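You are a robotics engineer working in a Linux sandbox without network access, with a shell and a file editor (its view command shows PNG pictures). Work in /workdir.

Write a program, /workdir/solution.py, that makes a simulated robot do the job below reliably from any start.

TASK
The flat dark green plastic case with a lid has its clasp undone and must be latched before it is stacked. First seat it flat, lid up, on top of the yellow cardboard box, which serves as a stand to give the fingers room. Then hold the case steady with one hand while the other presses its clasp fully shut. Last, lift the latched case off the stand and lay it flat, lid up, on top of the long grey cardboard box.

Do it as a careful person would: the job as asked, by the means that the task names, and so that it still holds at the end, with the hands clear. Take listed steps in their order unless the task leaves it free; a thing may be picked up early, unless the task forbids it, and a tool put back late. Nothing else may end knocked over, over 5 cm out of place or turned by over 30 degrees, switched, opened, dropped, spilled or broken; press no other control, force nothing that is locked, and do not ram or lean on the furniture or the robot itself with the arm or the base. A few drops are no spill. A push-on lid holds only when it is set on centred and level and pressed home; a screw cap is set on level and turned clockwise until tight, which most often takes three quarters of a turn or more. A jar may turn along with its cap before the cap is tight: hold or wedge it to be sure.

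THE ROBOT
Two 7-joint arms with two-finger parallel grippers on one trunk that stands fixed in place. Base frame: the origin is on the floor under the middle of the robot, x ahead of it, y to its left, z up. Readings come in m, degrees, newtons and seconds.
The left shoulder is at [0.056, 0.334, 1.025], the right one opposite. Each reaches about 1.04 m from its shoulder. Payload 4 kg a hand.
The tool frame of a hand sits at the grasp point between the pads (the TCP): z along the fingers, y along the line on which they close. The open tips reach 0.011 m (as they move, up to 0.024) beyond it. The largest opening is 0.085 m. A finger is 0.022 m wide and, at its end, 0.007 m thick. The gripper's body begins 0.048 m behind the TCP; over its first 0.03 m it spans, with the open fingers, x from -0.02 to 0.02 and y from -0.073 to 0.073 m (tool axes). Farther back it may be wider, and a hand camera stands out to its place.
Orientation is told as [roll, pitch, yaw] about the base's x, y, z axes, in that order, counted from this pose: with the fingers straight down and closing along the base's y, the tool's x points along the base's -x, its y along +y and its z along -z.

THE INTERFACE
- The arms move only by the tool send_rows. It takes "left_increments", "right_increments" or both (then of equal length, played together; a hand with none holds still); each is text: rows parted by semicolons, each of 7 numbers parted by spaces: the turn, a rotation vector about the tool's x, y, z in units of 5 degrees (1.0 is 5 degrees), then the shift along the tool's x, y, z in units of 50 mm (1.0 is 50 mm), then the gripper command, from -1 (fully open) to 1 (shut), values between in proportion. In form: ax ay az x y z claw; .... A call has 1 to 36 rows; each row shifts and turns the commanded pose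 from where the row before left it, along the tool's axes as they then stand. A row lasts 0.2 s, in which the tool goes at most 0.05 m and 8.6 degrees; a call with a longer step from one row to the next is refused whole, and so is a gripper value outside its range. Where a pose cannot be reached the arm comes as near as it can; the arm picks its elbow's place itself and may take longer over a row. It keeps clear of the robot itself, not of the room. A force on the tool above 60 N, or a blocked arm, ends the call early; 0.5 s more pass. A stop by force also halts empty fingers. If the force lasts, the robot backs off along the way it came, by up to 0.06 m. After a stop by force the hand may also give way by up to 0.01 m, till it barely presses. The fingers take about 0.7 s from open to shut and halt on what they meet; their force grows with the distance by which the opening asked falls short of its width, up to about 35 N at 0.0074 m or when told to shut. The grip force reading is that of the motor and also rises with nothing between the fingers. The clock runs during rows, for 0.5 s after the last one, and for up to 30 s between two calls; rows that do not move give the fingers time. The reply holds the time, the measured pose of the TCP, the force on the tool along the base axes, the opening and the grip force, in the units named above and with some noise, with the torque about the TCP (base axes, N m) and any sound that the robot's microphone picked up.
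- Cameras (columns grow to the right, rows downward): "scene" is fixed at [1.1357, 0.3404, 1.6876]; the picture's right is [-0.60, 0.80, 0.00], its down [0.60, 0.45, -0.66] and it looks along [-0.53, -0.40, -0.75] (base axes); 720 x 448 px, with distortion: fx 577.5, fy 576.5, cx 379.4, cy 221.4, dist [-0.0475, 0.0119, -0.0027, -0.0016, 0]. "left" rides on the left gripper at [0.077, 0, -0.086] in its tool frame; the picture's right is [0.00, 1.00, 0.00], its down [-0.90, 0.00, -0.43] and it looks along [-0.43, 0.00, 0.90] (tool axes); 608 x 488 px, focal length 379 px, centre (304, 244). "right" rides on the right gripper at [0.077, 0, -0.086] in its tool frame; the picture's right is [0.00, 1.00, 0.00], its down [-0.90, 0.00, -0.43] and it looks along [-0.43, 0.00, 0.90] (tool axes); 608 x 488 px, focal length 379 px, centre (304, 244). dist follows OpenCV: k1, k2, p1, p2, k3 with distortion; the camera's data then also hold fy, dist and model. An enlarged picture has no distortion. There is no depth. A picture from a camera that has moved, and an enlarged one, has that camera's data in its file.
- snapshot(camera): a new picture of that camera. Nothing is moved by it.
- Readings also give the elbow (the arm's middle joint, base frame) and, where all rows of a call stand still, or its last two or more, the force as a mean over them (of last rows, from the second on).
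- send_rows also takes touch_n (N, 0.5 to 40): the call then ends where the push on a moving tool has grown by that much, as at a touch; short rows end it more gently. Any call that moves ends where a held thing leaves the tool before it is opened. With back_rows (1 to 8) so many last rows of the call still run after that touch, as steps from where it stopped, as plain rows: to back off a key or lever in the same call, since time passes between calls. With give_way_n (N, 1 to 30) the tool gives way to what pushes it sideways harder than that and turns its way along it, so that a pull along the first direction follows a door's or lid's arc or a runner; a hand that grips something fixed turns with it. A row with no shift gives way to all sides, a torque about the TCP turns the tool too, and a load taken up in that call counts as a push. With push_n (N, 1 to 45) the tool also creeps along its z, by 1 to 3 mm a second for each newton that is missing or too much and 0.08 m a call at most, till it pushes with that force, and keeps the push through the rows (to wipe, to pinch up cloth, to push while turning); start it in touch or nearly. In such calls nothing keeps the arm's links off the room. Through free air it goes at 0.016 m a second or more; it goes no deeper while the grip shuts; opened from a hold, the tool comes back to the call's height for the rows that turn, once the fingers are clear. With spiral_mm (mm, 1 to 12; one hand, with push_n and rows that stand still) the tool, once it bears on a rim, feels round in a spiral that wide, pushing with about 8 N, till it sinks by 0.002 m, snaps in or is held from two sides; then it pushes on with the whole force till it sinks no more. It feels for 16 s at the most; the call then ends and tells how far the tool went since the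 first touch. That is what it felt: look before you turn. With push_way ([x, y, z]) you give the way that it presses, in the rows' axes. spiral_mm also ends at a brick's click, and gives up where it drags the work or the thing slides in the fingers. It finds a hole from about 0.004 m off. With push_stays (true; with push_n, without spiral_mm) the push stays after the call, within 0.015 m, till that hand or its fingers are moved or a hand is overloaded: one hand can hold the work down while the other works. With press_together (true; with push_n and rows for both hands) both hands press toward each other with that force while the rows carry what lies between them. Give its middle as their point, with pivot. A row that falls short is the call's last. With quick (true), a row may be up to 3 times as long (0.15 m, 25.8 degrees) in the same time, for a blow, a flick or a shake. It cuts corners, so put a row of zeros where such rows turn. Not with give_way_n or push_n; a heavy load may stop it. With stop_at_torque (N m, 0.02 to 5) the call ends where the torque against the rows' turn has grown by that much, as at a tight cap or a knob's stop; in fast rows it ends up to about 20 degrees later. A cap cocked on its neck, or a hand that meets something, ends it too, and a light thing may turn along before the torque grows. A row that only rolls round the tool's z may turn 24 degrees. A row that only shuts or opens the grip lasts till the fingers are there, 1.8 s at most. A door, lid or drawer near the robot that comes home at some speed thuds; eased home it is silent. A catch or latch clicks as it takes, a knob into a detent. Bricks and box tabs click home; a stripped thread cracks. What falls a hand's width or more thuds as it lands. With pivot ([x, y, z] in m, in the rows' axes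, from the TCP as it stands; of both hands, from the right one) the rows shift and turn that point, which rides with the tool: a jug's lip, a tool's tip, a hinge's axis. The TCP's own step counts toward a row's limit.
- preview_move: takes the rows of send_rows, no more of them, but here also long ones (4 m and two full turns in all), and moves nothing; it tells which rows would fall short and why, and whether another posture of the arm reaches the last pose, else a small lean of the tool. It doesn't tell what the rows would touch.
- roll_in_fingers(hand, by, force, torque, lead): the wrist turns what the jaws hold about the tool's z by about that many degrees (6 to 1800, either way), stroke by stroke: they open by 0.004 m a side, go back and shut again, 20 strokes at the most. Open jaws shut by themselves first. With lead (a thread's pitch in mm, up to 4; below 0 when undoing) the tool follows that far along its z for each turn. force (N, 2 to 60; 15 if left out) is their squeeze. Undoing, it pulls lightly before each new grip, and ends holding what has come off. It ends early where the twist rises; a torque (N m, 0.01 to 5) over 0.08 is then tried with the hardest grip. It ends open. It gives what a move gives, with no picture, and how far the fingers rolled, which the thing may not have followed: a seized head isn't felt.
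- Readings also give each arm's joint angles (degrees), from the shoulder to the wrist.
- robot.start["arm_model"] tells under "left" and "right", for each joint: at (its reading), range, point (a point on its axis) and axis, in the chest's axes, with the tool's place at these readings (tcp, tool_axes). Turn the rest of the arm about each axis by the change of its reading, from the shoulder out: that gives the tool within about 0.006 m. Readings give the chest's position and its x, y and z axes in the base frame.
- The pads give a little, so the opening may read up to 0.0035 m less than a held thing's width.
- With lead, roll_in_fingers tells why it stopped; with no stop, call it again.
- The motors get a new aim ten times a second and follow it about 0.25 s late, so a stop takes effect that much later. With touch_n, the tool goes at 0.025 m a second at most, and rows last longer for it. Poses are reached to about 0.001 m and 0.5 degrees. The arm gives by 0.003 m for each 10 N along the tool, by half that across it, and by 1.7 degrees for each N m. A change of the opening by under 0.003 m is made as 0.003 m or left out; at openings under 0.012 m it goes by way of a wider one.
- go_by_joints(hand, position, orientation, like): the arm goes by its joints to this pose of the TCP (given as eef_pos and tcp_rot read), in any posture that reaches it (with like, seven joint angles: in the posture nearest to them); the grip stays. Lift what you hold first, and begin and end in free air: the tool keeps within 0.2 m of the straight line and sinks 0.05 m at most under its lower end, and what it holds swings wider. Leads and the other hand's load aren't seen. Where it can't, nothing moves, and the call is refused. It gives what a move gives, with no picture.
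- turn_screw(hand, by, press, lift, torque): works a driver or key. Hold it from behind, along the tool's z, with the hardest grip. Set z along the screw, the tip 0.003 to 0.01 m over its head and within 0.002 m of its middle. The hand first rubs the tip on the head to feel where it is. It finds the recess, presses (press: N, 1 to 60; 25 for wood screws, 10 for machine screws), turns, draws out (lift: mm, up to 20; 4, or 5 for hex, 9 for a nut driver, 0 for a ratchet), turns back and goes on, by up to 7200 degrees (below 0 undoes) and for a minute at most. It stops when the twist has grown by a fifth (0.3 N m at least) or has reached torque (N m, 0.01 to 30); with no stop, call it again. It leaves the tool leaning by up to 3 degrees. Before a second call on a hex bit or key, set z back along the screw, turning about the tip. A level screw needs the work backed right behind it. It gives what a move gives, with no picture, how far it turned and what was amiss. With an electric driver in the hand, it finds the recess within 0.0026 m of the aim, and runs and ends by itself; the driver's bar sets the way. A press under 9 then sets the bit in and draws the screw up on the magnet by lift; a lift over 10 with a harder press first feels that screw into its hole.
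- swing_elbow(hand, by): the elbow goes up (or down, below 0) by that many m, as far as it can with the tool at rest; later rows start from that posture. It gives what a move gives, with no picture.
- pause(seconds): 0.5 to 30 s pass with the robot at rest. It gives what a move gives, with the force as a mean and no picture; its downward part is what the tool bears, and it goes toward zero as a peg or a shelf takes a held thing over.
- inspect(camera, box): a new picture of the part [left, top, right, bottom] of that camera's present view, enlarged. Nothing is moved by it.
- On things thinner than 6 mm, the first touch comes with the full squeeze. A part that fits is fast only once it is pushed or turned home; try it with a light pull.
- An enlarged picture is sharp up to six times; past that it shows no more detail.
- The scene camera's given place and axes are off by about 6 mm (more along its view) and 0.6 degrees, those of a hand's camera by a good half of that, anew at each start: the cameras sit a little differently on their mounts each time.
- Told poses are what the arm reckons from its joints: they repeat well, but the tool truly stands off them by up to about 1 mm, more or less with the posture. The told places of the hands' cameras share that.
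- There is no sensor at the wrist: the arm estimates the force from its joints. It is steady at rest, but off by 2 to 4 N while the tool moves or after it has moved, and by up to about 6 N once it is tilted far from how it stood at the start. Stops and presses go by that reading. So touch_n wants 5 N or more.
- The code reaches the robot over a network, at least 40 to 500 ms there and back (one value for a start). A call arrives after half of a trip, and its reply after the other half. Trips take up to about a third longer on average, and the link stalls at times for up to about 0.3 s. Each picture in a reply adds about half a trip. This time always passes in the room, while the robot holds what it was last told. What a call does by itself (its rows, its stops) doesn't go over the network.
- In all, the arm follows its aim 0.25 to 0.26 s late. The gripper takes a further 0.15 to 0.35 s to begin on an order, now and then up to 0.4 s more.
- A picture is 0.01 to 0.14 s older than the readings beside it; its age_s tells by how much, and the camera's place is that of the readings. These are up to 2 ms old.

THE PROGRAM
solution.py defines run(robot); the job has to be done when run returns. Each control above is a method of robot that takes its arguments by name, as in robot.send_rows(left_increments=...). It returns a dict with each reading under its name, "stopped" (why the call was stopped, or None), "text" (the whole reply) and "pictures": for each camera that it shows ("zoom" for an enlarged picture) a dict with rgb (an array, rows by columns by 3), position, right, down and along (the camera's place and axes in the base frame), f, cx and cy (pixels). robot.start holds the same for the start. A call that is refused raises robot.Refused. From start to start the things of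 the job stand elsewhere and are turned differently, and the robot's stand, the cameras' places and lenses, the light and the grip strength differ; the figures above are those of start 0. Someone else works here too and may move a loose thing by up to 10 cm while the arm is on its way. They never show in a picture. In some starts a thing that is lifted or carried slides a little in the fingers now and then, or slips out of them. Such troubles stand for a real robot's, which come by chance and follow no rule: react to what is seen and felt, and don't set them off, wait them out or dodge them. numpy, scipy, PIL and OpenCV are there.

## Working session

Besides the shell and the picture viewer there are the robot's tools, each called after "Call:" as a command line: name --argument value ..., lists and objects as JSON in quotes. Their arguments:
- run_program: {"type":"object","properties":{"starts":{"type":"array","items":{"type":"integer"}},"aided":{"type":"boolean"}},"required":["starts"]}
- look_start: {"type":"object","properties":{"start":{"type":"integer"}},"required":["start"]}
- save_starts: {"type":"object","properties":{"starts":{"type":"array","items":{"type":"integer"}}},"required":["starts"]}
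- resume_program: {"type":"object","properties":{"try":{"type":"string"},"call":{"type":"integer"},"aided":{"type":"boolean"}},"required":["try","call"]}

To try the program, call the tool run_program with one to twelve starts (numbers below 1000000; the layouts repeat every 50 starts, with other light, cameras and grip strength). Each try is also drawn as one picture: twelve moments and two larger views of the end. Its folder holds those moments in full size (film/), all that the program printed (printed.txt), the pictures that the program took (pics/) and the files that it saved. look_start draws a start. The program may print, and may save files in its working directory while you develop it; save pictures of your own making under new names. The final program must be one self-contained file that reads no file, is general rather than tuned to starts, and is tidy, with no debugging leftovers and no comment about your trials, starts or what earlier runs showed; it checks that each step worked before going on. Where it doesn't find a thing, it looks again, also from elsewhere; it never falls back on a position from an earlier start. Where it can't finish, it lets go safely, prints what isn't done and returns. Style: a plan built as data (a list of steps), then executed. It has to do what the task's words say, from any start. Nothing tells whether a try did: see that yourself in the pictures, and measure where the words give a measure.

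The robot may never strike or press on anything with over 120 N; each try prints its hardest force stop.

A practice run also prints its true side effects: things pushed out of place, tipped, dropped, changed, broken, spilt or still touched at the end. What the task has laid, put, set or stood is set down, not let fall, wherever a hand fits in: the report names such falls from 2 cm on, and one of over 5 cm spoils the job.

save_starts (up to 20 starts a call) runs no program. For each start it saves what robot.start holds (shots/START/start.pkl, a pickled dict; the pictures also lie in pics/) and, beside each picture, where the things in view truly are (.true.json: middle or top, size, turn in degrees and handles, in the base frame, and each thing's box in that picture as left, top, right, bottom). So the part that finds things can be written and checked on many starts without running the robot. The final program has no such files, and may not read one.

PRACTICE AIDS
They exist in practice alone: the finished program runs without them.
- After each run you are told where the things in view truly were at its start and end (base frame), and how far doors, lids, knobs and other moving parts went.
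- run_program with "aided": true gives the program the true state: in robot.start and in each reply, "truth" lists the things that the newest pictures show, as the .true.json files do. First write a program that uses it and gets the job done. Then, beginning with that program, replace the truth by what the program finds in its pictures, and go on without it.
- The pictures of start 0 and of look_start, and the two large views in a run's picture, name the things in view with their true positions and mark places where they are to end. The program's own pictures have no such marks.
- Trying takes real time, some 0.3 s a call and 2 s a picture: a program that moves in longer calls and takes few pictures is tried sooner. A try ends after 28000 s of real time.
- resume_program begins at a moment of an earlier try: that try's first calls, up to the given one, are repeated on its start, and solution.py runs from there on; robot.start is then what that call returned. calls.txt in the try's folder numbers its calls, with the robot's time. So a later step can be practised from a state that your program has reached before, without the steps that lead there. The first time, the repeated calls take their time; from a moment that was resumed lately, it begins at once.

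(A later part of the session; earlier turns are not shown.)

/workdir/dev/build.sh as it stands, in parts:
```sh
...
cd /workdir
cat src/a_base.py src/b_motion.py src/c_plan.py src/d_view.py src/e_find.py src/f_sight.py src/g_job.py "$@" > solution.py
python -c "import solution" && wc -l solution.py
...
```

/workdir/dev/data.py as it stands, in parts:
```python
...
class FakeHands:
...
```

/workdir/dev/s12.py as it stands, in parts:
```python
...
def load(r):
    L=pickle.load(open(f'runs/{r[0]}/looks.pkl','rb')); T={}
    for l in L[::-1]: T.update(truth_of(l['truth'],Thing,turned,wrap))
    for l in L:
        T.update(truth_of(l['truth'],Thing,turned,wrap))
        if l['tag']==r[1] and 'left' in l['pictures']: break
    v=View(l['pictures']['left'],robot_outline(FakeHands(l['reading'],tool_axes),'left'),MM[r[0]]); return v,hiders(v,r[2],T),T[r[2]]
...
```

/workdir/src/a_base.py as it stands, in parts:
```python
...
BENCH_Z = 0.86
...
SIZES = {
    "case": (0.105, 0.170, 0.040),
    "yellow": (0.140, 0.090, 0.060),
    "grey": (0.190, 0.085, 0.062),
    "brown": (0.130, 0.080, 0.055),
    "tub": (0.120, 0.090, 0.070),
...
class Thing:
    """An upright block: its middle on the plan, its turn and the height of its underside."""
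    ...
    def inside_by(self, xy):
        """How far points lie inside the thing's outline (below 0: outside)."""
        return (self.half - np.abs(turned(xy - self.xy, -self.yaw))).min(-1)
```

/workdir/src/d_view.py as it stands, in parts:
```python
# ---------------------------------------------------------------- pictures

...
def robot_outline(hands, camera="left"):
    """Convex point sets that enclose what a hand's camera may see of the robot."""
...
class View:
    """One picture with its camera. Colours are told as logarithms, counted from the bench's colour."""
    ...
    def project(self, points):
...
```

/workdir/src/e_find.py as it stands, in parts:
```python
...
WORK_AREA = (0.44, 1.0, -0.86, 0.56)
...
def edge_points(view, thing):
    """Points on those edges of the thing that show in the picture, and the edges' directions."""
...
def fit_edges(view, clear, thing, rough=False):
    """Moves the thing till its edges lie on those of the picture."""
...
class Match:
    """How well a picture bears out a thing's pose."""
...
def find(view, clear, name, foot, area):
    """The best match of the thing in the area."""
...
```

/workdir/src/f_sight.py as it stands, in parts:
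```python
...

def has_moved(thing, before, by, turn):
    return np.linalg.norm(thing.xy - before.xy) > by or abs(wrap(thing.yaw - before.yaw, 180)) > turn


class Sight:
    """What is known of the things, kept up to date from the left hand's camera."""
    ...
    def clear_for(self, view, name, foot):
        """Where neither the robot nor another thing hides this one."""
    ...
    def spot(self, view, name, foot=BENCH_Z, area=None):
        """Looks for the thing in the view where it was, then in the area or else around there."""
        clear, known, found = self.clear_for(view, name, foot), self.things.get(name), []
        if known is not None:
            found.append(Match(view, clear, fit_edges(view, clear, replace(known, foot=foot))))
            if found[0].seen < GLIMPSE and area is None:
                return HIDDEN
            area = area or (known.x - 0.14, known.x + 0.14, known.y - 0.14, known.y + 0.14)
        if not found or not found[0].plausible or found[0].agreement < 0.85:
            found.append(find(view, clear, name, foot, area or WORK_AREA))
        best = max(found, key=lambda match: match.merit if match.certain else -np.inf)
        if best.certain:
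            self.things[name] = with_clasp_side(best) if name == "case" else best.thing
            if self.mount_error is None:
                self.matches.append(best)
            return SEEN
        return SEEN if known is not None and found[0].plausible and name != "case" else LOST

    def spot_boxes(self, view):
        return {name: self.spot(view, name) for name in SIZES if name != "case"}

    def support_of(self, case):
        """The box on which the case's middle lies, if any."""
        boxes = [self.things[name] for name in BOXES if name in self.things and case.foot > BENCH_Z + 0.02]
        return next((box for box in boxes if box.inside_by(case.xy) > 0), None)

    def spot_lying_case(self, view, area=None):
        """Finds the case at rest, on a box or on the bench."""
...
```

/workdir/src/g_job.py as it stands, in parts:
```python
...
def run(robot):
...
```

Call:
run_program --starts '[112,113,115,116,117,118,119,120,121,122,123,124]'

```text
start 112: the program ran to its end; ended at 109 s after 49 calls; force stops 0; side effects: none; picture: runs/018_start112/film.png
truly, at the start (base frame, m): green parts case middle [0.669, 0.215, 0.93], turned -90.0 degrees; chipboard screw box middle [0.59, -0.08, 0.89], turned -73.0 degrees; green case clasp middle [0.605, 0.215, 0.949], turned to 70.0 degrees (shut 0.0, open 80.0); wire wool box middle [0.639, -0.415, 0.891], turned -89.0 degrees; green case lid middle [0.67, 0.215, 0.95], turned to -0.0 degrees (shut 0.0, open 170.0); coach bolt box middle [0.63, 0.235, 0.887], turned -90.0 degrees
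truly, at the end (base frame, m): green parts case middle [0.669, 0.215, 0.93], turned -90.0 degrees; chipboard screw box middle [0.59, -0.08, 0.89], turned -73.0 degrees; green case clasp middle [0.605, 0.215, 0.949], turned to 70.0 degrees (shut 0.0, open 80.0); wire wool box middle [0.639, -0.415, 0.891], turned -89.0 degrees; green case lid middle [0.67, 0.215, 0.95], turned to -0.0 degrees (shut 0.0, open 170.0); coach bolt box middle [0.63, 0.235, 0.887], turned -90.0 degrees; wire brush middle [0.806, 0.32, 0.88], turned -88.0 degrees; cross screwdriver middle [0.825, -0.33, 0.875], turned 98.0 degrees; steel plate middle [0.92, 0.39, 0.863], turned -81.0 degrees; bracket bolt middle [0.907, 0.202, 0.882], turned to 0.0 degrees (shut 0.0, open 200.0); hammer middle [0.848, -0.04, 0.876], turned -93.0 degrees
truly, parts that move: green case clasp turns from 0 (shut) to 80 (open) degrees: 70 at the start, 70 to 70 on the way, 70 at the end; green case lid turns from 0 (shut) to 170 (open) degrees: -0 at the start, -0 to -0 on the way, -0 at the end; bracket bolt turns from 0 (shut) to 200 (open) degrees: 0 at the start, 0 to 0 on the way, 0 at the end; right workbench drawer slides from 0 (shut) to 544 (open) mm: 0 at the start, 0 to 0 on the way, 0 at the end
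Trying to seat the case on the yellow box: the case does not lie on a box, so no finger fits under it.
Trying to seat the case on the yellow box: the case does not lie on a box, so no finger fits under it.
Trying to seat the case on the yellow box: the case does not lie on a box, so no finger fits under it.
Trying to seat the case on the yellow box: the case does not lie on a box, so no finger fits under it.
Not done: seat the case on the yellow box; latch the clasp; lay the case on the grey box.
mount n11 [-1.7  4.4 -2.4]
9 views cpu 7 {}

start 113: the program ran to its end; ended at 173 s after 101 calls; force stops 0; side effects: none; picture: runs/018_start113/film.png
truly, at the start (base frame, m): green parts case middle [0.719, 0.265, 0.93], turned -90.0 degrees; chipboard screw box middle [0.725, -0.036, 0.89], turned -78.0 degrees; green case clasp middle [0.655, 0.265, 0.949], turned to 70.0 degrees (shut 0.0, open 80.0); wire wool box middle [0.739, -0.283, 0.891], turned 53.0 degrees; green case lid middle [0.72, 0.265, 0.95], turned to -0.0 degrees (shut 0.0, open 170.0); coach bolt box middle [0.68, 0.285, 0.887], turned -90.0 degrees; big nut middle [0.65, 0.58, 0.864], turned -50.0 degrees; wire brush middle [0.856, 0.37, 0.88], turned -88.0 degrees
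truly, at the end (base frame, m): green parts case middle [0.737, -0.281, 0.937], turned 159.0 degrees; chipboard screw box middle [0.725, -0.036, 0.89], turned -78.0 degrees; green case clasp middle [0.757, -0.23, 0.947], turned to -0.0 degrees (shut 0.0, open 80.0); wire wool box middle [0.739, -0.283, 0.891], turned 53.0 degrees; green case lid middle [0.737, -0.282, 0.957], turned to -0.0 degrees (shut 0.0, open 170.0); cross screwdriver middle [0.875, -0.28, 0.875], turned 98.0 degrees; hammer middle [0.898, 0.01, 0.876], turned -93.0 degrees; steel parts dish middle [1.0, -0.25, 0.881], turned -90.0 degrees; started screw middle [1.0, -0.04, 0.902], turned to 0.0 degrees (shut 0.0, open 1656.0)
truly, parts that move: green case clasp turns from 0 (shut) to 80 (open) degrees: 70 at the start, -0 to 70 on the way, -0 at the end; green case lid turns from 0 (shut) to 170 (open) degrees: -0 at the start, -0 to -0 on the way, -0 at the end; bracket bolt turns from 0 (shut) to 200 (open) degrees: 0 at the start, 0 to 0 on the way, 0 at the end; started nail slides from 0 (shut) to 24 (open) mm: 0 at the start, 0 to 0 on the way, 0 at the end; left workbench drawer slides from 0 (shut) to 544 (open) mm: 0 at the start, 0 to 0 on the way, 0 at the end; started screw turns from 0 (shut) to 1656 (open) degrees: 0 at the start, 0 to 0 on the way, 0 at the end; ultrasonic bath power button slides from 0 (shut) to 2 (open) mm: -0 at the start, -0 to -0 on the way, -0 at the end; right workbench drawer slides from 0 (shut) to 544 (open) mm: 0 at the start, 0 to 0 on the way, 0 at the end
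9.5 left hand out of reach, approached as far as the arm can: row 15 (row 15: the arm would meet the other arm; short by 0.02 m and 0.
Trying to seat the case on the yellow box: the case does not lie on a box, so no finger fits under it.
Done: the latched case lies on the grey box.
mount n14 [ 0.   0.3 -0.8]; g[-32 -72  15] c0.9; rest0.5; g[ 32 -66  75] c0.1; g[ 32 -66  82] c0.1; press True 12N; tab0.0; g[-36 -66  90] c0.4; rest0.0
32 views cpu 19 {}

start 115: the program ran to its end; ended at 171 s after 99 calls; force stops 0; side effects: none; picture: runs/018_start115/film.png
truly, at the start (base frame, m): green parts case middle [0.769, 0.265, 0.93], turned -90.0 degrees; chipboard screw box middle [0.751, 0.042, 0.89], turned 93.0 degrees; green case clasp middle [0.705, 0.265, 0.949], turned to 70.0 degrees (shut 0.0, open 80.0); wire wool box middle [0.724, -0.169, 0.891], turned -19.0 degrees; coach bolt box middle [0.73, 0.285, 0.887], turned -90.0 degrees; green case lid middle [0.77, 0.265, 0.95], turned to -0.0 degrees (shut 0.0, open 170.0)
truly, at the end (base frame, m): green parts case middle [0.721, -0.177, 0.937], turned -103.0 degrees; chipboard screw box middle [0.751, 0.042, 0.89], turned 93.0 degrees; green case clasp middle [0.667, -0.165, 0.947], turned to -0.0 degrees (shut 0.0, open 80.0); wire wool box middle [0.724, -0.169, 0.891], turned -19.0 degrees; green case lid middle [0.722, -0.177, 0.957], turned to -0.0 degrees (shut 0.0, open 170.0); cross screwdriver middle [0.925, -0.28, 0.875], turned 98.0 degrees; hammer middle [0.948, 0.01, 0.876], turned -93.0 degrees; sanding block middle [0.965, -0.475, 0.875], turned -114.0 degrees; spent battery tub middle [0.81, -0.64, 0.895], turned -90.0 degrees; coach bolt box middle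 [0.73, 0.285, 0.887], turned -90.0 degrees
truly, parts that move: green case clasp turns from 0 (shut) to 80 (open) degrees: 70 at the start, -0 to 70 on the way, -0 at the end; green case lid turns from 0 (shut) to 170 (open) degrees: -0 at the start, -0 to -0 on the way, -0 at the end; bracket bolt turns from 0 (shut) to 200 (open) degrees: 0 at the start, 0 to 0 on the way, 0 at the end; started nail slides from 0 (shut) to 24 (open) mm: 0 at the start, 0 to 0 on the way, 0 at the end; left workbench drawer slides from 0 (shut) to 544 (open) mm: 0 at the start, 0 to 0 on the way, 0 at the end; started screw turns from 0 (shut) to 1656 (open) degrees: 0 at the start, 0 to 0 on the way, 0 at the end; right workbench drawer slides from 0 (shut) to 544 (open) mm: 0 at the start, 0 to 0 on the way, 0 at the end
Trying to seat the case on the yellow box: the case does not lie on a box, so no finger fits under it.
Done: the latched case lies on the grey box.
mount n15 [0.2 0.7 1.8]; g[-32 -72  15] c0.9; rest0.9; g[-36 -60  90] c0.9; g[-36 -60  90] c0.9; press True 6N; tab0.0; g[-32 -66  68] c0.0; rest0.1
32 views cpu 15 {}

start 116: the program ran to its end; ended at 209 s after 93 calls; force stops 0; side effects: none; picture: runs/018_start116/film.png
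truly, at the start (base frame, m): green parts case middle [0.669, 0.215, 0.93], turned -90.0 degrees; chipboard screw box middle [0.629, -0.119, 0.89], turned -17.0 degrees; green case clasp middle [0.605, 0.215, 0.949], turned to 70.0 degrees (shut 0.0, open 80.0); wire wool box middle [0.641, -0.345, 0.891], turned 172.0 degrees; green case lid middle [0.67, 0.215, 0.95], turned to -0.0 degrees (shut 0.0, open 170.0); coach bolt box middle [0.63, 0.235, 0.887], turned -90.0 degrees; big nut middle [0.6, 0.53, 0.864], turned -50.0 degrees
truly, at the end (base frame, m): green parts case middle [0.645, -0.354, 0.937], turned -83.0 degrees; chipboard screw box middle [0.629, -0.119, 0.89], turned -17.0 degrees; green case clasp middle [0.59, -0.36, 0.947], turned to 0.0 degrees (shut 0.0, open 80.0); wire wool box middle [0.641, -0.345, 0.891], turned 172.0 degrees; green case lid middle [0.646, -0.353, 0.957], turned to -0.0 degrees (shut 0.0, open 170.0); spent battery tub middle [0.71, -0.69, 0.895], turned -90.0 degrees; cross screwdriver middle [0.825, -0.33, 0.875], turned 98.0 degrees; sanding block middle [0.865, -0.525, 0.875], turned -114.0 degrees; hammer middle [0.848, -0.04, 0.876], turned -93.0 degrees; paint brush middle [0.89, -0.7, 0.868], turned 13.0 degrees
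truly, parts that move: green case clasp turns from 0 (shut) to 80 (open) degrees: 70 at the start, 0 to 70 on the way, 0 at the end; green case lid turns from 0 (shut) to 170 (open) degrees: -0 at the start, -0 to -0 on the way, -0 at the end; bracket bolt turns from 0 (shut) to 200 (open) degrees: 0 at the start, 0 to 0 on the way, 0 at the end; started nail slides from 0 (shut) to 24 (open) mm: 0 at the start, 0 to 0 on the way, 0 at the end; left workbench drawer slides from 0 (shut) to 544 (open) mm: 0 at the start, 0 to 0 on the way, 0 at the end; started screw turns from 0 (shut) to 1656 (open) degrees: 0 at the start, 0 to 0 on the way, 0 at the end; ultrasonic bath power button slides from 0 (shut) to 2 (open) mm: -0 at the start, -0 to -0 on the way, -0 at the end; right workbench drawer slides from 0 (shut) to 544 (open) mm: 0 at the start, 0 to 0 on the way, 0 at the end
Done: the latched case lies on the grey box.
mount n12 [ 2.1 -1.   0.2]; g[-32 -69  15] c0.8; rest1.8; rest1.4; g[ 16 -66 105] c0.3; g[ 16 -66 105] c0.3; press True 8N; tab0.0; g[-36 -63  30] c0.3; rest0.0
32 views cpu 21 {}

start 117: the program ran to its end; ended at 156 s after 94 calls; force stops 0; side effects: none; picture: runs/018_start117/film.png
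truly, at the start (base frame, m): green parts case middle [0.769, 0.265, 0.93], turned -90.0 degrees; chipboard screw box middle [0.805, 0.053, 0.89], turned -73.0 degrees; green case clasp middle [0.705, 0.265, 0.949], turned to 70.0 degrees (shut 0.0, open 80.0); wire wool box middle [0.711, -0.199, 0.891], turned 109.0 degrees; green case lid middle [0.77, 0.265, 0.95], turned to -0.0 degrees (shut 0.0, open 170.0); coach bolt box middle [0.73, 0.285, 0.887], turned -90.0 degrees
truly, at the end (base frame, m): green parts case middle [0.701, -0.202, 0.937], turned -118.0 degrees; chipboard screw box middle [0.805, 0.053, 0.89], turned -73.0 degrees; green case clasp middle [0.653, -0.176, 0.947], turned to -0.0 degrees (shut 0.0, open 80.0); wire wool box middle [0.711, -0.199, 0.891], turned 109.0 degrees; green case lid middle [0.703, -0.202, 0.957], turned to -0.0 degrees (shut 0.0, open 170.0); cross screwdriver middle [0.925, -0.28, 0.875], turned 98.0 degrees; spent battery tub middle [0.81, -0.64, 0.895], turned -90.0 degrees
truly, parts that move: green case clasp turns from 0 (shut) to 80 (open) degrees: 70 at the start, -0 to 70 on the way, -0 at the end; green case lid turns from 0 (shut) to 170 (open) degrees: -0 at the start, -0 to -0 on the way, -0 at the end; bracket bolt turns from 0 (shut) to 200 (open) degrees: 0 at the start, 0 to 0 on the way, 0 at the end; started nail slides from 0 (shut) to 24 (open) mm: 0 at the start, 0 to 0 on the way, 0 at the end; left workbench drawer slides from 0 (shut) to 544 (open) mm: 0 at the start, 0 to 0 on the way, 0 at the end; ultrasonic bath power button slides from 0 (shut) to 2 (open) mm: -0 at the start, -0 to -0 on the way, -0 at the end; ultrasonic bath timer knob turns from 0 (shut) to 270 (open)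 degrees: 0 at the start, 0 to 0 on the way, 0 at the end; started screw turns from 0 (shut) to 1656 (open) degrees: 0 at the start, 0 to 0 on the way, 0 at the end
Done: the latched case lies on the grey box.
mount n15 [-1.5 -3.  -2. ]; g[-32 -72  22] c0.9; rest0.8; g[-16 -66  75] c0.7; g[-16 -66  75] c0.7; press True 10N; tab0.0; g[-32 -66  68] c0.0; rest0.0
31 views cpu 18 {}

start 118: the program ran to its end; ended at 88 s after 46 calls; force stops 0; side effects: none; picture: runs/018_start118/film.png
truly, at the start (base frame, m): green parts case middle [0.719, 0.215, 0.93], turned -90.0 degrees; chipboard screw box middle [0.711, -0.031, 0.89], turned -125.0 degrees; green case clasp middle [0.655, 0.215, 0.949], turned to 70.0 degrees (shut 0.0, open 80.0); wire wool box middle [0.725, -0.38, 0.891], turned -103.0 degrees; green case lid middle [0.72, 0.215, 0.95], turned to -0.0 degrees (shut 0.0, open 170.0); coach bolt box middle [0.68, 0.235, 0.887], turned -90.0 degrees; big nut middle [0.65, 0.53, 0.864], turned -50.0 degrees; long bolt middle [0.692, 0.581, 0.865], turned 20.0 degrees; wire brush middle [0.856, 0.32, 0.88], turned -88.0 degrees
truly, at the end (base frame, m): green parts case middle [0.719, 0.215, 0.93], turned -90.0 degrees; chipboard screw box middle [0.711, -0.031, 0.89], turned -125.0 degrees; green case clasp middle [0.655, 0.215, 0.949], turned to 70.0 degrees (shut 0.0, open 80.0); wire wool box middle [0.725, -0.38, 0.891], turned -103.0 degrees; green case lid middle [0.72, 0.215, 0.95], turned to -0.0 degrees (shut 0.0, open 170.0); coach bolt box middle [0.68, 0.235, 0.887], turned -90.0 degrees; wire brush middle [0.856, 0.32, 0.88], turned -88.0 degrees; cross screwdriver middle [0.875, -0.33, 0.875], turned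 98.0 degrees
truly, parts that move: green case clasp turns from 0 (shut) to 80 (open) degrees: 70 at the start, 70 to 70 on the way, 70 at the end; green case lid turns from 0 (shut) to 170 (open) degrees: -0 at the start, -0 to -0 on the way, -0 at the end
Trying to seat the case on the yellow box: the case does not lie on a box, so no finger fits under it.
Trying to seat the case on the yellow box: the case does not lie on a box, so no finger fits under it.
Trying to seat the case on the yellow box: the case does not lie on a box, so no finger fits under it.
Trying to seat the case on the yellow box: the case does not lie on a box, so no finger fits under it.
Not done: seat the case on the yellow box; latch the clasp; lay the case on the grey box.
mount n11 [3.2 1.5 0.4]
9 views cpu 6 {}

start 119: the program ran to its end; ended at 171 s after 110 calls; force stops 0; side effects: none; picture: runs/018_start119/film.png
truly, at the start (base frame, m): green parts case middle [0.769, 0.215, 0.93], turned -90.0 degrees; chipboard screw box middle [0.754, 0.001, 0.89], turned 104.0 degrees; green case clasp middle [0.705, 0.215, 0.949], turned to 70.0 degrees (shut 0.0, open 80.0); wire wool box middle [0.782, -0.254, 0.891], turned 91.0 degrees; coach bolt box middle [0.73, 0.235, 0.887], turned -90.0 degrees; green case lid middle [0.77, 0.215, 0.95], turned to -0.0 degrees (shut 0.0, open 170.0)
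truly, at the end (base frame, m): green parts case middle [0.776, -0.254, 0.937], turned -135.0 degrees; chipboard screw box middle [0.754, 0.001, 0.89], turned 104.0 degrees; green case clasp middle [0.737, -0.215, 0.947], turned to -0.0 degrees (shut 0.0, open 80.0); wire wool box middle [0.782, -0.254, 0.891], turned 91.0 degrees; green case lid middle [0.777, -0.255, 0.957], turned to -0.0 degrees (shut 0.0, open 170.0); cross screwdriver middle [0.925, -0.33, 0.875], turned 98.0 degrees; hammer middle [0.948, -0.04, 0.876], turned -93.0 degrees; sanding block middle [0.965, -0.525, 0.875], turned -114.0 degrees; spent battery tub middle [0.81, -0.69, 0.895], turned -90.0 degrees
truly, parts that move: green case clasp turns from 0 (shut) to 80 (open) degrees: 70 at the start, -0 to 70 on the way, -0 at the end; green case lid turns from 0 (shut) to 170 (open) degrees: -0 at the start, -0 to -0 on the way, -0 at the end; bracket bolt turns from 0 (shut) to 200 (open) degrees: 0 at the start, 0 to 0 on the way, 0 at the end; started nail slides from 0 (shut) to 24 (open) mm: 0 at the start, 0 to 0 on the way, 0 at the end; left workbench drawer slides from 0 (shut) to 544 (open) mm: 0 at the start, 0 to 0 on the way, 0 at the end; ultrasonic bath power button slides from 0 (shut) to 2 (open) mm: -0 at the start, -0 to -0 on the way, -0 at the end; ultrasonic bath timer knob turns from 0 (shut) to 270 (open) degrees: 0 at the start, 0 to 0 on the way, 0 at the end; started screw turns from 0 (shut) to 1656 (open) degrees: 0 at the start, 0 to 0 on the way, 0 at the end
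Trying to seat the case on the yellow box: the case does not lie on a box, so no finger fits under it.
Trying to seat the case on the yellow box: the case does not lie on a box, so no finger fits under it.
Done: the latched case lies on the grey box.
mount n16 [ 0.  -0.7  4.7]; g[-32 -69  15] c0.8; rest0.6; g[ 36 -66  75] c0.3; g[ 32 -66  75] c0.2; press True 8N; tab0.0; g[-36 -69  75] c0.3; rest0.0
33 views cpu 17 {}

start 120: the program ran to its end; ended at 160 s after 91 calls; force stops 0; side effects: none; picture: runs/018_start120/film.png
truly, at the start (base frame, m): green parts case middle [0.669, 0.265, 0.93], turned -90.0 degrees; chipboard screw box middle [0.608, 0.016, 0.89], turned -90.0 degrees; green case clasp middle [0.605, 0.265, 0.949], turned to 70.0 degrees (shut 0.0, open 80.0); wire wool box middle [0.598, -0.292, 0.891], turned -177.0 degrees; green case lid middle [0.67, 0.265, 0.95], turned to -0.0 degrees (shut 0.0, open 170.0); coach bolt box middle [0.63, 0.285, 0.887], turned -90.0 degrees; big nut middle [0.6, 0.58, 0.864], turned -50.0 degrees; wire brush middle [0.806, 0.37, 0.88], turned -88.0 degrees; long bolt middle [0.642, 0.631, 0.865], turned 20.0 degrees
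truly, at the end (base frame, m): green parts case middle [0.597, -0.3, 0.937], turned -80.0 degrees; chipboard screw box middle [0.608, 0.016, 0.89], turned -90.0 degrees; green case clasp middle [0.543, -0.31, 0.947], turned to -0.0 degrees (shut 0.0, open 80.0); wire wool box middle [0.598, -0.292, 0.891], turned -177.0 degrees; green case lid middle [0.598, -0.3, 0.957], turned to -0.0 degrees (shut 0.0, open 170.0); spent battery tub middle [0.71, -0.64, 0.895], turned -90.0 degrees; cross screwdriver middle [0.825, -0.28, 0.875], turned 98.0 degrees; sanding block middle [0.865, -0.475, 0.875], turned -114.0 degrees
truly, parts that move: green case clasp turns from 0 (shut) to 80 (open) degrees: 70 at the start, -0 to 70 on the way, -0 at the end; green case lid turns from 0 (shut) to 170 (open) degrees: -0 at the start, -0 to -0 on the way, -0 at the end; bracket bolt turns from 0 (shut) to 200 (open) degrees: 0 at the start, 0 to 0 on the way, 0 at the end; started nail slides from 0 (shut) to 24 (open) mm: 0 at the start, 0 to 0 on the way, 0 at the end; left workbench drawer slides from 0 (shut) to 544 (open) mm: 0 at the start, 0 to 0 on the way, 0 at the end; started screw turns from 0 (shut) to 1656 (open) degrees: 0 at the start, 0 to 0 on the way, 0 at the end; right workbench drawer slides from 0 (shut) to 544 (open) mm: 0 at the start, 0 to 0 on the way, 0 at the end
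Done: the latched case lies on the grey box.
mount n14 [ 3.5 -1.5  3.7]; g[-32 -72  22] c0.9; rest1.0; g[-32 -63  15] c1.0; g[-32 -63  15] c1.0; press True 8N; tab0.0; g[-36 -66  45] c0.2; rest0.0
31 views cpu 16 {}

start 121: the program ran to its end; ended at 196 s after 93 calls; force stops 0; side effects: none; picture: runs/018_start121/film.png
truly, at the start (base frame, m): green parts case middle [0.719, 0.165, 0.93], turned -90.0 degrees; chipboard screw box middle [0.692, -0.055, 0.89], turned 145.0 degrees; green case clasp middle [0.655, 0.165, 0.949], turned to 70.0 degrees (shut 0.0, open 80.0); wire wool box middle [0.78, -0.537, 0.891], turned -92.0 degrees; vice screw bar middle [0.51, 0.7, 0.906], turned to 0.0 degrees (shut 0.0, open 200.0); vice jaw middle [0.585, 0.7, 0.93], slid to 0.0 (shut 0.0, open 0.08)
truly, at the end (base frame, m): green parts case middle [0.772, -0.536, 0.937], turned 172.0 degrees; chipboard screw box middle [0.692, -0.055, 0.89], turned 145.0 degrees; green case clasp middle [0.779, -0.481, 0.947], turned to -0.0 degrees (shut 0.0, open 80.0); wire wool box middle [0.78, -0.537, 0.891], turned -92.0 degrees; green case lid middle [0.772, -0.537, 0.957], turned to -0.0 degrees (shut 0.0, open 170.0); spent battery tub middle [0.76, -0.74, 0.895], turned -90.0 degrees; sanding block middle [0.915, -0.575, 0.875], turned -114.0 degrees; cross screwdriver middle [0.875, -0.38, 0.875], turned 98.0 degrees; paint brush middle [0.94, -0.75, 0.868], turned 13.0 degrees; hammer middle [0.898, -0.09, 0.876], turned -93.0 degrees
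truly, parts that move: green case clasp turns from 0 (shut) to 80 (open) degrees: 70 at the start, -0 to 70 on the way, -0 at the end; vice screw bar turns from 0 (shut) to 200 (open) degrees: 0 at the start, 0 to 0 on the way, 0 at the end; vice jaw slides from 0 (shut) to 80 (open) mm: 0 at the start, 0 to 0 on the way, 0 at the end; green case lid turns from 0 (shut) to 170 (open) degrees: -0 at the start, -0 to -0 on the way, -0 at the end; bracket bolt turns from 0 (shut) to 200 (open) degrees: 0 at the start, 0 to 0 on the way, 0 at the end; started nail slides from 0 (shut) to 24 (open) mm: 0 at the start, 0 to 0 on the way, 0 at the end; left workbench drawer slides from 0 (shut) to 544 (open) mm: 0 at the start, 0 to 0 on the way, 0 at the end; started screw turns from 0 (shut) to 1656 (open) degrees: 0 at the start, 0 to 0 on the way, 0 at the end
seen moved 78.6 10 tub [ 0.783 -0.743] 5 -> [ 0.767 -0.739] -81
Done: the latched case lies on the grey box.
mount n14 [-1.5 -2.  -1.2]; g[-32 -69  15] c0.9; rest0.1; g[ 32 -63  98] c0.0; g[ 32 -63  98] c0.0; press True 12N; tab0.0; g[ 20 -66  98] c0.0; rest0.0
31 views cpu 18 {}

start 122: the program ran to its end; ended at 100 s after 49 calls; force stops 0; side effects: none; picture: runs/018_start122/film.png
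truly, at the start (base frame, m): green parts case middle [0.719, 0.215, 0.93], turned -90.0 degrees; chipboard screw box middle [0.658, -0.083, 0.89], turned 172.0 degrees; green case clasp middle [0.655, 0.215, 0.949], turned to 70.0 degrees (shut 0.0, open 80.0); wire wool box middle [0.676, -0.387, 0.891], turned -64.0 degrees; green case lid middle [0.72, 0.215, 0.95], turned to -0.0 degrees (shut 0.0, open 170.0); coach bolt box middle [0.68, 0.235, 0.887], turned -90.0 degrees
truly, at the end (base frame, m): green parts case middle [0.719, 0.215, 0.93], turned -90.0 degrees; chipboard screw box middle [0.658, -0.083, 0.89], turned 172.0 degrees; green case clasp middle [0.655, 0.215, 0.949], turned to 70.0 degrees (shut 0.0, open 80.0); wire wool box middle [0.676, -0.387, 0.891], turned -64.0 degrees; green case lid middle [0.72, 0.215, 0.95], turned to -0.0 degrees (shut 0.0, open 170.0); coach bolt box middle [0.68, 0.235, 0.887], turned -90.0 degrees; big nut middle [0.65, 0.53, 0.864], turned -50.0 degrees; wire brush middle [0.856, 0.32, 0.88], turned -88.0 degrees; big nut middle [0.76, 0.535, 0.864], turned -90.0 degrees; big nut middle [0.742, 0.555, 0.864], turned -70.0 degrees; long bolt middle [0.692, 0.581, 0.865], turned 20.0 degrees; long bolt middle [0.798, 0.567, 0.865], turned -98.0 degrees; cross screwdriver middle [0.875, -0.33, 0.875], turned 98.0 degrees; long bolt middle [0.747, 0.618, 0.865], turned -138.0 degrees
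truly, parts that move: green case clasp turns from 0 (shut) to 80 (open) degrees: 70 at the start, 70 to 70 on the way, 70 at the end; green case lid turns from 0 (shut) to 170 (open) degrees: -0 at the start, -0 to -0 on the way, -0 at the end
11.2 left hand out of reach, approached as far as the arm can: row 15 (row 15: the arm would meet the other arm; short by 0.011 m and 0
Trying to seat the case on the yellow box: the case does not lie on a box, so no finger fits under it.
Trying to seat the case on the yellow box: the case does not lie on a box, so no finger fits under it.
Trying to seat the case on the yellow box: the case does not lie on a box, so no finger fits under it.
Trying to seat the case on the yellow box: the case does not lie on a box, so no finger fits under it.
Not done: seat the case on the yellow box; latch the clasp; lay the case on the grey box.
mount n11 [ 2.7  0.9 -3.5]
9 views cpu 6 {}

start 123: the program ran to its end; ended at 89 s after 49 calls; force stops 0; side effects: none; picture: runs/018_start123/film.png
truly, at the start (base frame, m): green parts case middle [0.769, 0.215, 0.93], turned -90.0 degrees; chipboard screw box middle [0.734, -0.121, 0.89], turned 17.0 degrees; green case clasp middle [0.705, 0.215, 0.949], turned to 70.0 degrees (shut 0.0, open 80.0); wire wool box middle [0.753, -0.276, 0.891], turned 177.0 degrees; coach bolt box middle [0.73, 0.235, 0.887], turned -90.0 degrees; green case lid middle [0.77, 0.215, 0.95], turned to -0.0 degrees (shut 0.0, open 170.0)
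truly, at the end (base frame, m): green parts case middle [0.769, 0.215, 0.93], turned -90.0 degrees; chipboard screw box middle [0.734, -0.121, 0.89], turned 17.0 degrees; green case clasp middle [0.705, 0.215, 0.949], turned to 70.0 degrees (shut 0.0, open 80.0); wire wool box middle [0.753, -0.276, 0.891], turned 177.0 degrees; green case lid middle [0.77, 0.215, 0.95], turned to -0.0 degrees (shut 0.0, open 170.0); coach bolt box middle [0.73, 0.235, 0.887], turned -90.0 degrees; wire brush middle [0.906, 0.32, 0.88], turned -88.0 degrees
truly, parts that move: green case clasp turns from 0 (shut) to 80 (open) degrees: 70 at the start, 70 to 70 on the way, 70 at the end; green case lid turns from 0 (shut) to 170 (open) degrees: -0 at the start, -0 to -0 on the way, -0 at the end
Trying to seat the case on the yellow box: the case does not lie on a box, so no finger fits under it.
Trying to seat the case on the yellow box: the case does not lie on a box, so no finger fits under it.
Trying to seat the case on the yellow box: the case does not lie on a box, so no finger fits under it.
Trying to seat the case on the yellow box: the case does not lie on a box, so no finger fits under it.
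Not done: seat the case on the yellow box; latch the clasp; lay the case on the grey box.
mount n15 [ 1.6 -5.3  7.6]
9 views cpu 4 {}

start 124: the program ran to its end; ended at 174 s after 92 calls; force stops 0; side effects: none; picture: runs/018_start124/film.png
truly, at the start (base frame, m): green parts case middle [0.719, 0.215, 0.93], turned -90.0 degrees; chipboard screw box middle [0.75, -0.1, 0.89], turned 175.0 degrees; green case clasp middle [0.655, 0.215, 0.949], turned to 70.0 degrees (shut 0.0, open 80.0); wire wool box middle [0.662, -0.304, 0.891], turned 6.0 degrees; green case lid middle [0.72, 0.215, 0.95], turned to -0.0 degrees (shut 0.0, open 170.0); coach bolt box middle [0.68, 0.235, 0.887], turned -90.0 degrees
truly, at the end (base frame, m): green parts case middle [0.663, -0.311, 0.937], turned -75.0 degrees; chipboard screw box middle [0.75, -0.1, 0.89], turned 175.0 degrees; green case clasp middle [0.61, -0.325, 0.947], turned to -0.0 degrees (shut 0.0, open 80.0); wire wool box middle [0.662, -0.304, 0.891], turned 6.0 degrees; green case lid middle [0.664, -0.31, 0.957], turned to -0.0 degrees (shut 0.0, open 170.0); spent battery tub middle [0.76, -0.69, 0.895], turned -90.0 degrees; cross screwdriver middle [0.875, -0.33, 0.875], turned 98.0 degrees; sanding block middle [0.915, -0.525, 0.875], turned -114.0 degrees
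truly, parts that move: green case clasp turns from 0 (shut) to 80 (open) degrees: 70 at the start, -0 to 70 on the way, -0 at the end; green case lid turns from 0 (shut) to 170 (open) degrees: -0 at the start, -0 to -0 on the way, -0 at the end; bracket bolt turns from 0 (shut) to 200 (open) degrees: 0 at the start, 0 to 0 on the way, 0 at the end; started nail slides from 0 (shut) to 24 (open) mm: 0 at the start, 0 to 0 on the way, 0 at the end; left workbench drawer slides from 0 (shut) to 544 (open) mm: 0 at the start, 0 to 0 on the way, 0 at the end; started screw turns from 0 (shut) to 1656 (open) degrees: 0 at the start, 0 to 0 on the way, 0 at the end; right workbench drawer slides from 0 (shut) to 544 (open) mm: 0 at the start, 0 to 0 on the way, 0 at the end; parts scale tare button slides from 0 (shut) to 2 (open) mm: -0 at the start, -0 to -0 on the way, -0 at the end
Done: the latched case lies on the grey box.
mount n14 [ 1.8  1.8 -0.2]; g[-32 -72  22] c0.9; rest1.6; g[-36 -60  22] c1.0; g[-36 -60  22] c1.0; press True 9N; tab0.0; g[-36 -66  45] c0.2; rest0.1
31 views cpu 19 {}
```

```bash
cd /workdir && for s in 112 118 122 123 119; do echo == $s; grep -E "brown|^view" runs/018_start$s/log.txt | head -18 | tr '\n' ' ' | sed 's/np.float64//g; s/array//g' | cut -c1-900; echo; done; cat > dev/rv.py <<'E'
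# replay helpers
import sys,time; sys.path.insert(0,'/workdir/dev')
exec(''.join(open('/workdir/src/'+f).read() for f in('a_base.py','b_motion.py','c_plan.py','d_view.py','e_find.py','f_sight.py','g_job.py')))
from data import *
from multiprocessing import Pool
cv2.setNumThreads(1); np.set_printoptions(suppress=True,precision=3,linewidth=220)
def looks(run): return pickle.load(open(f'/workdir/runs/{run}/looks.pkl','rb'))
def restore(l):
    h=FakeHands(l['reading'],tool_axes); s=Sight(None,h); s.mount_error=l['mount']; s.things.update({k:Thing(*v) for k,v in l['things'].items()})
    return s,View(l['pictures']['left'],robot_outline(h),l['mount'])
def draw(v,things,col=(255,0,255),im=None):
    im=v.rgb.copy() if im is None else im
    for t in things:
        for p in v.project(edge_points(v,t)[0]): cv2.circle(im,tuple(np.int32(p.round()).tolist()),0,col,-1)
    return im
def sheet(ims,cols,sc=1,out='/workdir/dev/a.png'):
    ims=list(ims)+[np.zeros_like(ims[0])]*(-len(ims)%cols)
    cv2.imwrite(out,cv2.resize(np.vstack([np.hstack(ims[i:i+cols]) for i in range(0,len(ims),cols)]).clip(0,255).astype(np.uint8)[:,:,::-1],None,fx=sc,fy=sc,interpolation=cv2.INTER_AREA))
E
cat > dev/r1.py <<'E'
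exec(open('dev/rv.py').read())
ims=[]
for run in('018_start112','018_start118','018_start122','018_start123'):
    L=looks(run)
    for i in(0,2,3,4,5):
        s,v=restore(L[i]); s.spot_lying_case(v); c=s.things['case']; cl=s.clear_for(v,'brown',BENCH_Z)
        m=Match(v,cl,fit_edges(v,cl,Thing('brown',c.x-.04,c.y+.02,90))); f=find(v,cl,'brown',BENCH_Z,WORK_AREA); g=find(v,cl,'brown',BENCH_Z,(c.x-.07,c.x+.07,c.y-.07,c.y+.07))
        print(run,i,*['| %.2f %.2f %.2f %s'%(x.seen,x.agreement,x.colour,(x.thing.xy-c.xy).round(3)) for x in(m,f,g)])
        if run[-1]=='8': ims.append(draw(v,[f.thing],(255,0,0),draw(v,[m.thing],(0,255,255))))
sheet(ims,3,.8)
E
python dev/r1.py
```

```text
== 112
view 0 8.2    brown lost None  0.9s view 1 14.2    brown lost None  0.3s view 2 20.0    brown lost None  0.3s view 3 24.9    brown lost None  0.9s view 4 30.7    brown lost None  0.3s view 5 49.9    brown lost None  0.5s view 6 65.3    brown lost None  1.0s view 7 80.5    brown lost None  0.4s view 8 95.2    brown lost None  0.4s 

== 118
view 0 5.6    brown lost None  0.4s view 1 11.1    brown seen (([ 0.9912, -0.0922]), (-89.4), 0.86)  0.4s view 2 15.3    brown hidden (([ 0.9912, -0.0922]), (-89.4), 0.86)  0.0s view 3 19.6    brown lost (([ 0.9912, -0.0922]), (-89.4), 0.86)  0.4s view 4 24.2    brown seen (([ 0.9912, -0.0922]), (-89.4), 0.86)  0.3s view 5 42.0    brown lost (([ 0.9912, -0.0922]), (-89.4), 0.86)  0.3s view 6 54.2    brown lost (([ 0.9912, -0.0922]), (-89.4), 0.86)  1.0s view 7 65.7    brown lost (([ 0.9912, -0.0922]), (-89.4), 0.86)  0.4s view 8 76.8    brown lost (([ 0.9912, -0.0922]), (-89.4), 0.86)  0.2s 

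== 122
view 0 5.1    brown lost None  0.4s view 1 11.2    brown seen (([ 1.0042, -0.0993]), (-94.4), 0.86)  0.4s view 2 16.6    brown hidden (([ 1.0042, -0.0993]), (-94.4), 0.86)  0.0s view 3 21.2    brown lost (([ 1.0042, -0.0993]), (-94.4), 0.86)  0.4s view 4 26.2    brown lost (([ 1.0042, -0.0993]), (-94.4), 0.86)  0.7s view 5 44.7    brown lost (([ 1.0042, -0.0993]), (-94.4), 0.86)  0.5s view 6 59.4    brown lost (([ 1.0042, -0.0993]), (-94.4), 0.86)  0.3s view 7 73.0    brown lost (([ 1.0042, -0.0993]), (-94.4), 0.86)  0.3s view 8 86.7    brown lost (([ 1.0042, -0.0993]), (-94.4), 0.86)  0.7s 

== 123
view 0 4.2    brown seen (([0.7277, 0.2394]), (-90.0), 0.86)  1.2s view 1 9.8    brown hidden (([0.7277, 0.2394]), (-90.0), 0.86)  0.0s view 2 13.8    brown seen (([0.7274, 0.2358]), (-90.2), 0.86)  0.0s view 3 17.9    brown seen (([0.7277, 0.2355]), (-89.6), 0.86)  0.0s view 4 22.0    brown seen (([0.7299, 0.2369]), (-90.0), 0.86)  0.0s view 5 40.4    brown seen (([0.7302, 0.2348]), (-90.0), 0.86)  0.0s view 6 53.7    brown seen (([0.7302, 0.2348]), (-90.0), 0.86)  0.0s view 7 65.7    brown seen (([0.7302, 0.2348]), (-90.0), 0.86)  0.0s view 8 77.6    brown seen (([0.7305, 0.2348]), (-90.0), 0.86)  0.0s 

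== 119
view 0 4.0    brown seen (([0.728 , 0.2378]), (-89.8), 0.86)  0.4s view 1 9.1    brown hidden (([0.728 , 0.2378]), (-89.8), 0.86)  0.0s view 2 13.5    brown seen (([0.7272, 0.2345]), (-90.0), 0.86)  0.0s view 3 17.3    brown seen (([0.728 , 0.2323]), (-90.2), 0.86)  0.0s view 4 21.2    brown seen (([0.7313, 0.2339]), (-90.2), 0.86)  0.0s view 5 38.9    brown seen (([0.7311, 0.2326]), (-89.9), 0.86)  0.0s view 6 49.4    brown seen (([0.73  , 0.2335]), (-89.7), 0.86)  0.0s view 7 59.7    brown seen (([0.7308, 0.2332]), (-89.7), 0.86)  0.0s view 8 67.4    brown seen (([0.73  , 0.2326]), (-89.7), 0.86)  0.0s 

018_start112 0 | 0.44 1.00 0.97 [-0.04   0.021] | 1.00 0.65 0.88 [ 0.27  -0.296] | 0.44 0.99 0.97 [-0.039  0.021]
018_start112 2 | 0.56 0.77 0.85 [-0.039  0.019] | 0.65 0.83 0.66 [-0.049  0.023] | 0.44 0.95 0.85 [-0.014  0.043]
018_start112 3 | 0.64 0.97 0.98 [-0.039  0.019] | 1.00 0.80 0.87 [ 0.277 -0.175] | 0.65 0.97 0.98 [-0.039  0.02 ]
018_start112 4 | 0.44 0.92 0.97 [-0.037  0.021] | 1.00 0.82 0.84 [ 0.274 -0.173] | 0.44 0.98 0.98 [-0.037  0.019]
018_start112 5 | 0.64 0.96 0.98 [-0.04   0.021] | 1.00 0.59 0.88 [ 0.275 -0.294] | 0.64 0.95 0.98 [-0.04   0.021]
018_start118 0 | 0.65 1.00 0.52 [-0.041  0.021] | 1.00 0.69 0.83 [ 0.282 -0.175] | 0.66 1.00 0.52 [-0.041  0.021]
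018_start118 2 | 0.61 0.99 0.64 [-0.04   0.019] | 0.62 1.00 0.65 [-0.041  0.019] | 0.62 1.00 0.64 [-0.04   0.019]
018_start118 3 | 0.63 0.96 0.68 [-0.04   0.021] | 1.00 0.72 0.84 [ 0.284 -0.175] | 0.64 0.96 0.68 [-0.04   0.021]
018_start118 4 | 0.51 0.97 0.93 [-0.04   0.021] | 0.52 0.98 0.93 [-0.04   0.021] | 0.51 0.98 0.93 [-0.04   0.021]
018_start118 5 | 0.65 0.95 0.70 [-0.04   0.021] | 1.00 0.61 0.88 [ 0.269 -0.293] | 0.65 0.95 0.70 [-0.04   0.021]
018_start122 0 | 0.61 1.00 0.98 [-0.04  0.02] | 1.00 0.63 0.84 [ 0.267 -0.274] | 0.62 0.99 0.98 [-0.04  0.02]
018_start122 2 | 0.60 1.00 0.92 [-0.04   0.018] | 0.58 0.98 0.92 [-0.039  0.019] | 0.60 1.00 0.92 [-0.04   0.019]
018_start122 3 | 0.64 0.95 0.98 [-0.039  0.02 ] | 1.00 0.63 0.87 [ 0.269 -0.291] | 0.64 0.96 0.98 [-0.039  0.02 ]
018_start122 4 | 0.48 0.95 0.99 [-0.039  0.02 ] | 1.00 0.82 0.81 [ 0.268 -0.171] | 0.49 0.96 0.99 [-0.039  0.021]
018_start122 5 | 0.66 0.94 0.98 [-0.04   0.021] | 1.00 0.62 0.85 [ 0.283 -0.176] | 0.65 0.95 0.98 [-0.04   0.021]
018_start123 0 | 0.65 0.95 0.96 [-0.041  0.021] | 0.65 0.95 0.96 [-0.041  0.021] | 0.65 0.95 0.96 [-0.041  0.021]
018_start123 2 | 0.63 1.00 0.78 [-0.042  0.021] | 0.63 0.99 0.78 [-0.042  0.022] | 0.63 0.99 0.78 [-0.042  0.022]
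018_start123 3 | 0.66 0.96 0.96 [-0.042  0.023] | 0.66 0.97 0.96 [-0.042  0.022] | 0.67 0.97 0.97 [-0.043  0.024]
018_start123 4 | 0.53 0.91 0.95 [-0.042  0.022] | 0.57 0.98 0.95 [-0.043  0.024] | 0.57 0.99 0.95 [-0.043  0.024]
018_start123 5 | 0.65 0.88 0.96 [-0.04   0.021] | 0.65 0.90 0.96 [-0.04   0.021] | 0.64 0.90 0.96 [-0.04   0.021]
```

View /workdir/dev/a.png

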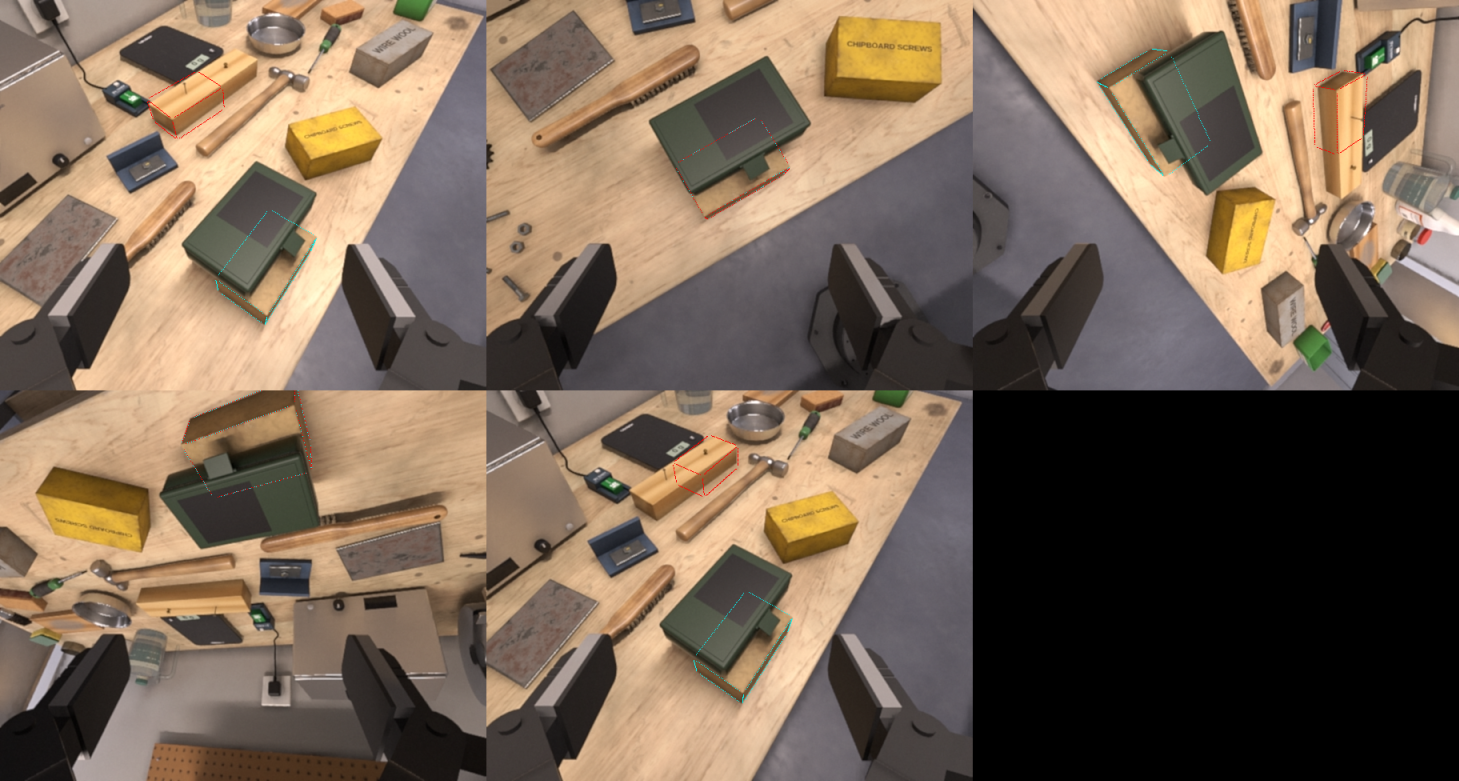

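```bash
cd /workdir && python - <<'E'
s=open('src/f_sight.py').read()
s=s.replace('''            area = area or (known.x - 0.14, known.x + 0.14, known.y - 0.14, known.y + 0.14)
''','''            area = area or around(known, 0.14)
''')
s=s.replace('''def has_moved''','''def around(thing, by):
    return thing.x - by, thing.x + by, thing.y - by, thing.y + by


def has_moved''')
s=s.replace('''        return {name: self.spot(view, name) for name in SIZES if name != "case"}
''','''        """Looks for all that stands on the bench. The brown box is first looked for under the case."""
        results = {name: self.spot(view, name) for name in ("yellow", "grey", "tub")}
        case = self.things.get("case")
        if "brown" in self.things:
            results["brown"] = self.spot(view, "brown")
        elif case is not None and case.foot > BENCH_Z and self.support_of(case) is None:
            results["brown"] = self.spot(view, "brown", area=around(case, 0.07))
        return results
''').replace('box.inside_by(case.xy) > 0), None)','box.inside_by(case.xy) > -0.012), None)')
open('src/f_sight.py','w').write(s)
E
sed 's/np.float64//g; s/array//g' runs/018_start116/log.txt | sed -n '/^view 9 /,/^view 14 /p'; grep -c . runs/018_start116/calls.txt; cut -c1-110 runs/018_start116/calls.txt | head -24; cat runs/018_start1{13,15,16,17,19,20,21,24}/log.txt | grep -E " lost" | awk '{print $1}' | sort | uniq -c
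```

```text
view 9 74.8
   case seen (([0.6653, 0.2062]), (2.4), (0.985))  0.4s
   yellow seen (([ 0.626 , -0.1195]), (-16.8), 0.86)  0.0s
   grey seen (([ 0.6378, -0.3479]), (-8.1), 0.86)  0.0s
   brown seen (([0.629 , 0.2336]), (-90.2), 0.86)  0.0s
   tub seen (([ 0.7139, -0.6947]), (-84.6), 0.86)  0.0s
view 10 79.6
   yellow seen (([ 0.6279, -0.12  ]), (-17.2), 0.86)  0.1s
   yellow seen (([ 0.6279, -0.12  ]), (-17.2), 0.86)  0.0s
   grey seen (([ 0.6392, -0.3471]), (-8.1), 0.86)  0.0s
   brown hidden (([0.629 , 0.2336]), (-90.2), 0.86)  0.0s
   tub seen (([ 0.7112, -0.6953]), (87.8), 0.86)  0.1s
choose_rest rest1.8
view 11 85.2
   case seen (([ 0.5916, -0.1179]), (-33.8), (0.986))  0.2s
   yellow seen (([ 0.6279, -0.12  ]), (-17.2), 0.86)  0.0s
   grey seen (([ 0.6389, -0.3468]), (-8.1), 0.86)  0.0s
   brown hidden (([0.629 , 0.2336]), (-90.2), 0.86)  0.0s
   tub seen (([ 0.7158, -0.6931]), (-80.6), 0.86)  0.2s
choose_rest rest1.4
view 12 88.8
   case seen (([ 0.5832, -0.1227]), (-48.5), (0.986))  0.1s
   yellow seen (([ 0.6279, -0.12  ]), (-17.2), 0.86)  0.0s
   grey seen (([ 0.6389, -0.3468]), (-8.5), 0.86)  0.0s
   brown hidden (([0.629 , 0.2336]), (-90.2), 0.86)  0.0s
   tub seen (([ 0.7142, -0.6932]), (-80.6), 0.86)  0.2s
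view 13 96.3
   case seen (([ 0.5856, -0.1243]), (-49.1), (0.92))  0.1s
   yellow seen (([ 0.6279, -0.12  ]), (-17.2), 0.86)  0.0s
view 14 104.9
93
1 4.6 s go_by_joints
2 5.0 s snapshot
3 11.2 s send_rows
4 11.6 s snapshot
5 16.1 s send_rows
6 16.6 s snapshot
7 21.9 s send_rows
8 22.4 s snapshot
9 27.1 s send_rows
10 27.5 s snapshot
11 32.0 s send_rows
12 35.8 s send_rows
13 44.0 s go_by_joints
14 46.4 s send_rows
15 46.8 s snapshot
16 57.8 s send_rows
17 58.3 s snapshot
18 61.3 s send_rows
19 61.7 s snapshot
20 64.5 s send_rows
21 67.8 s send_rows
22 69.0 s send_rows
23 71.4 s send_rows
24 71.9 s snapshot
     12 brown
      2 tub
      2 yellow
```

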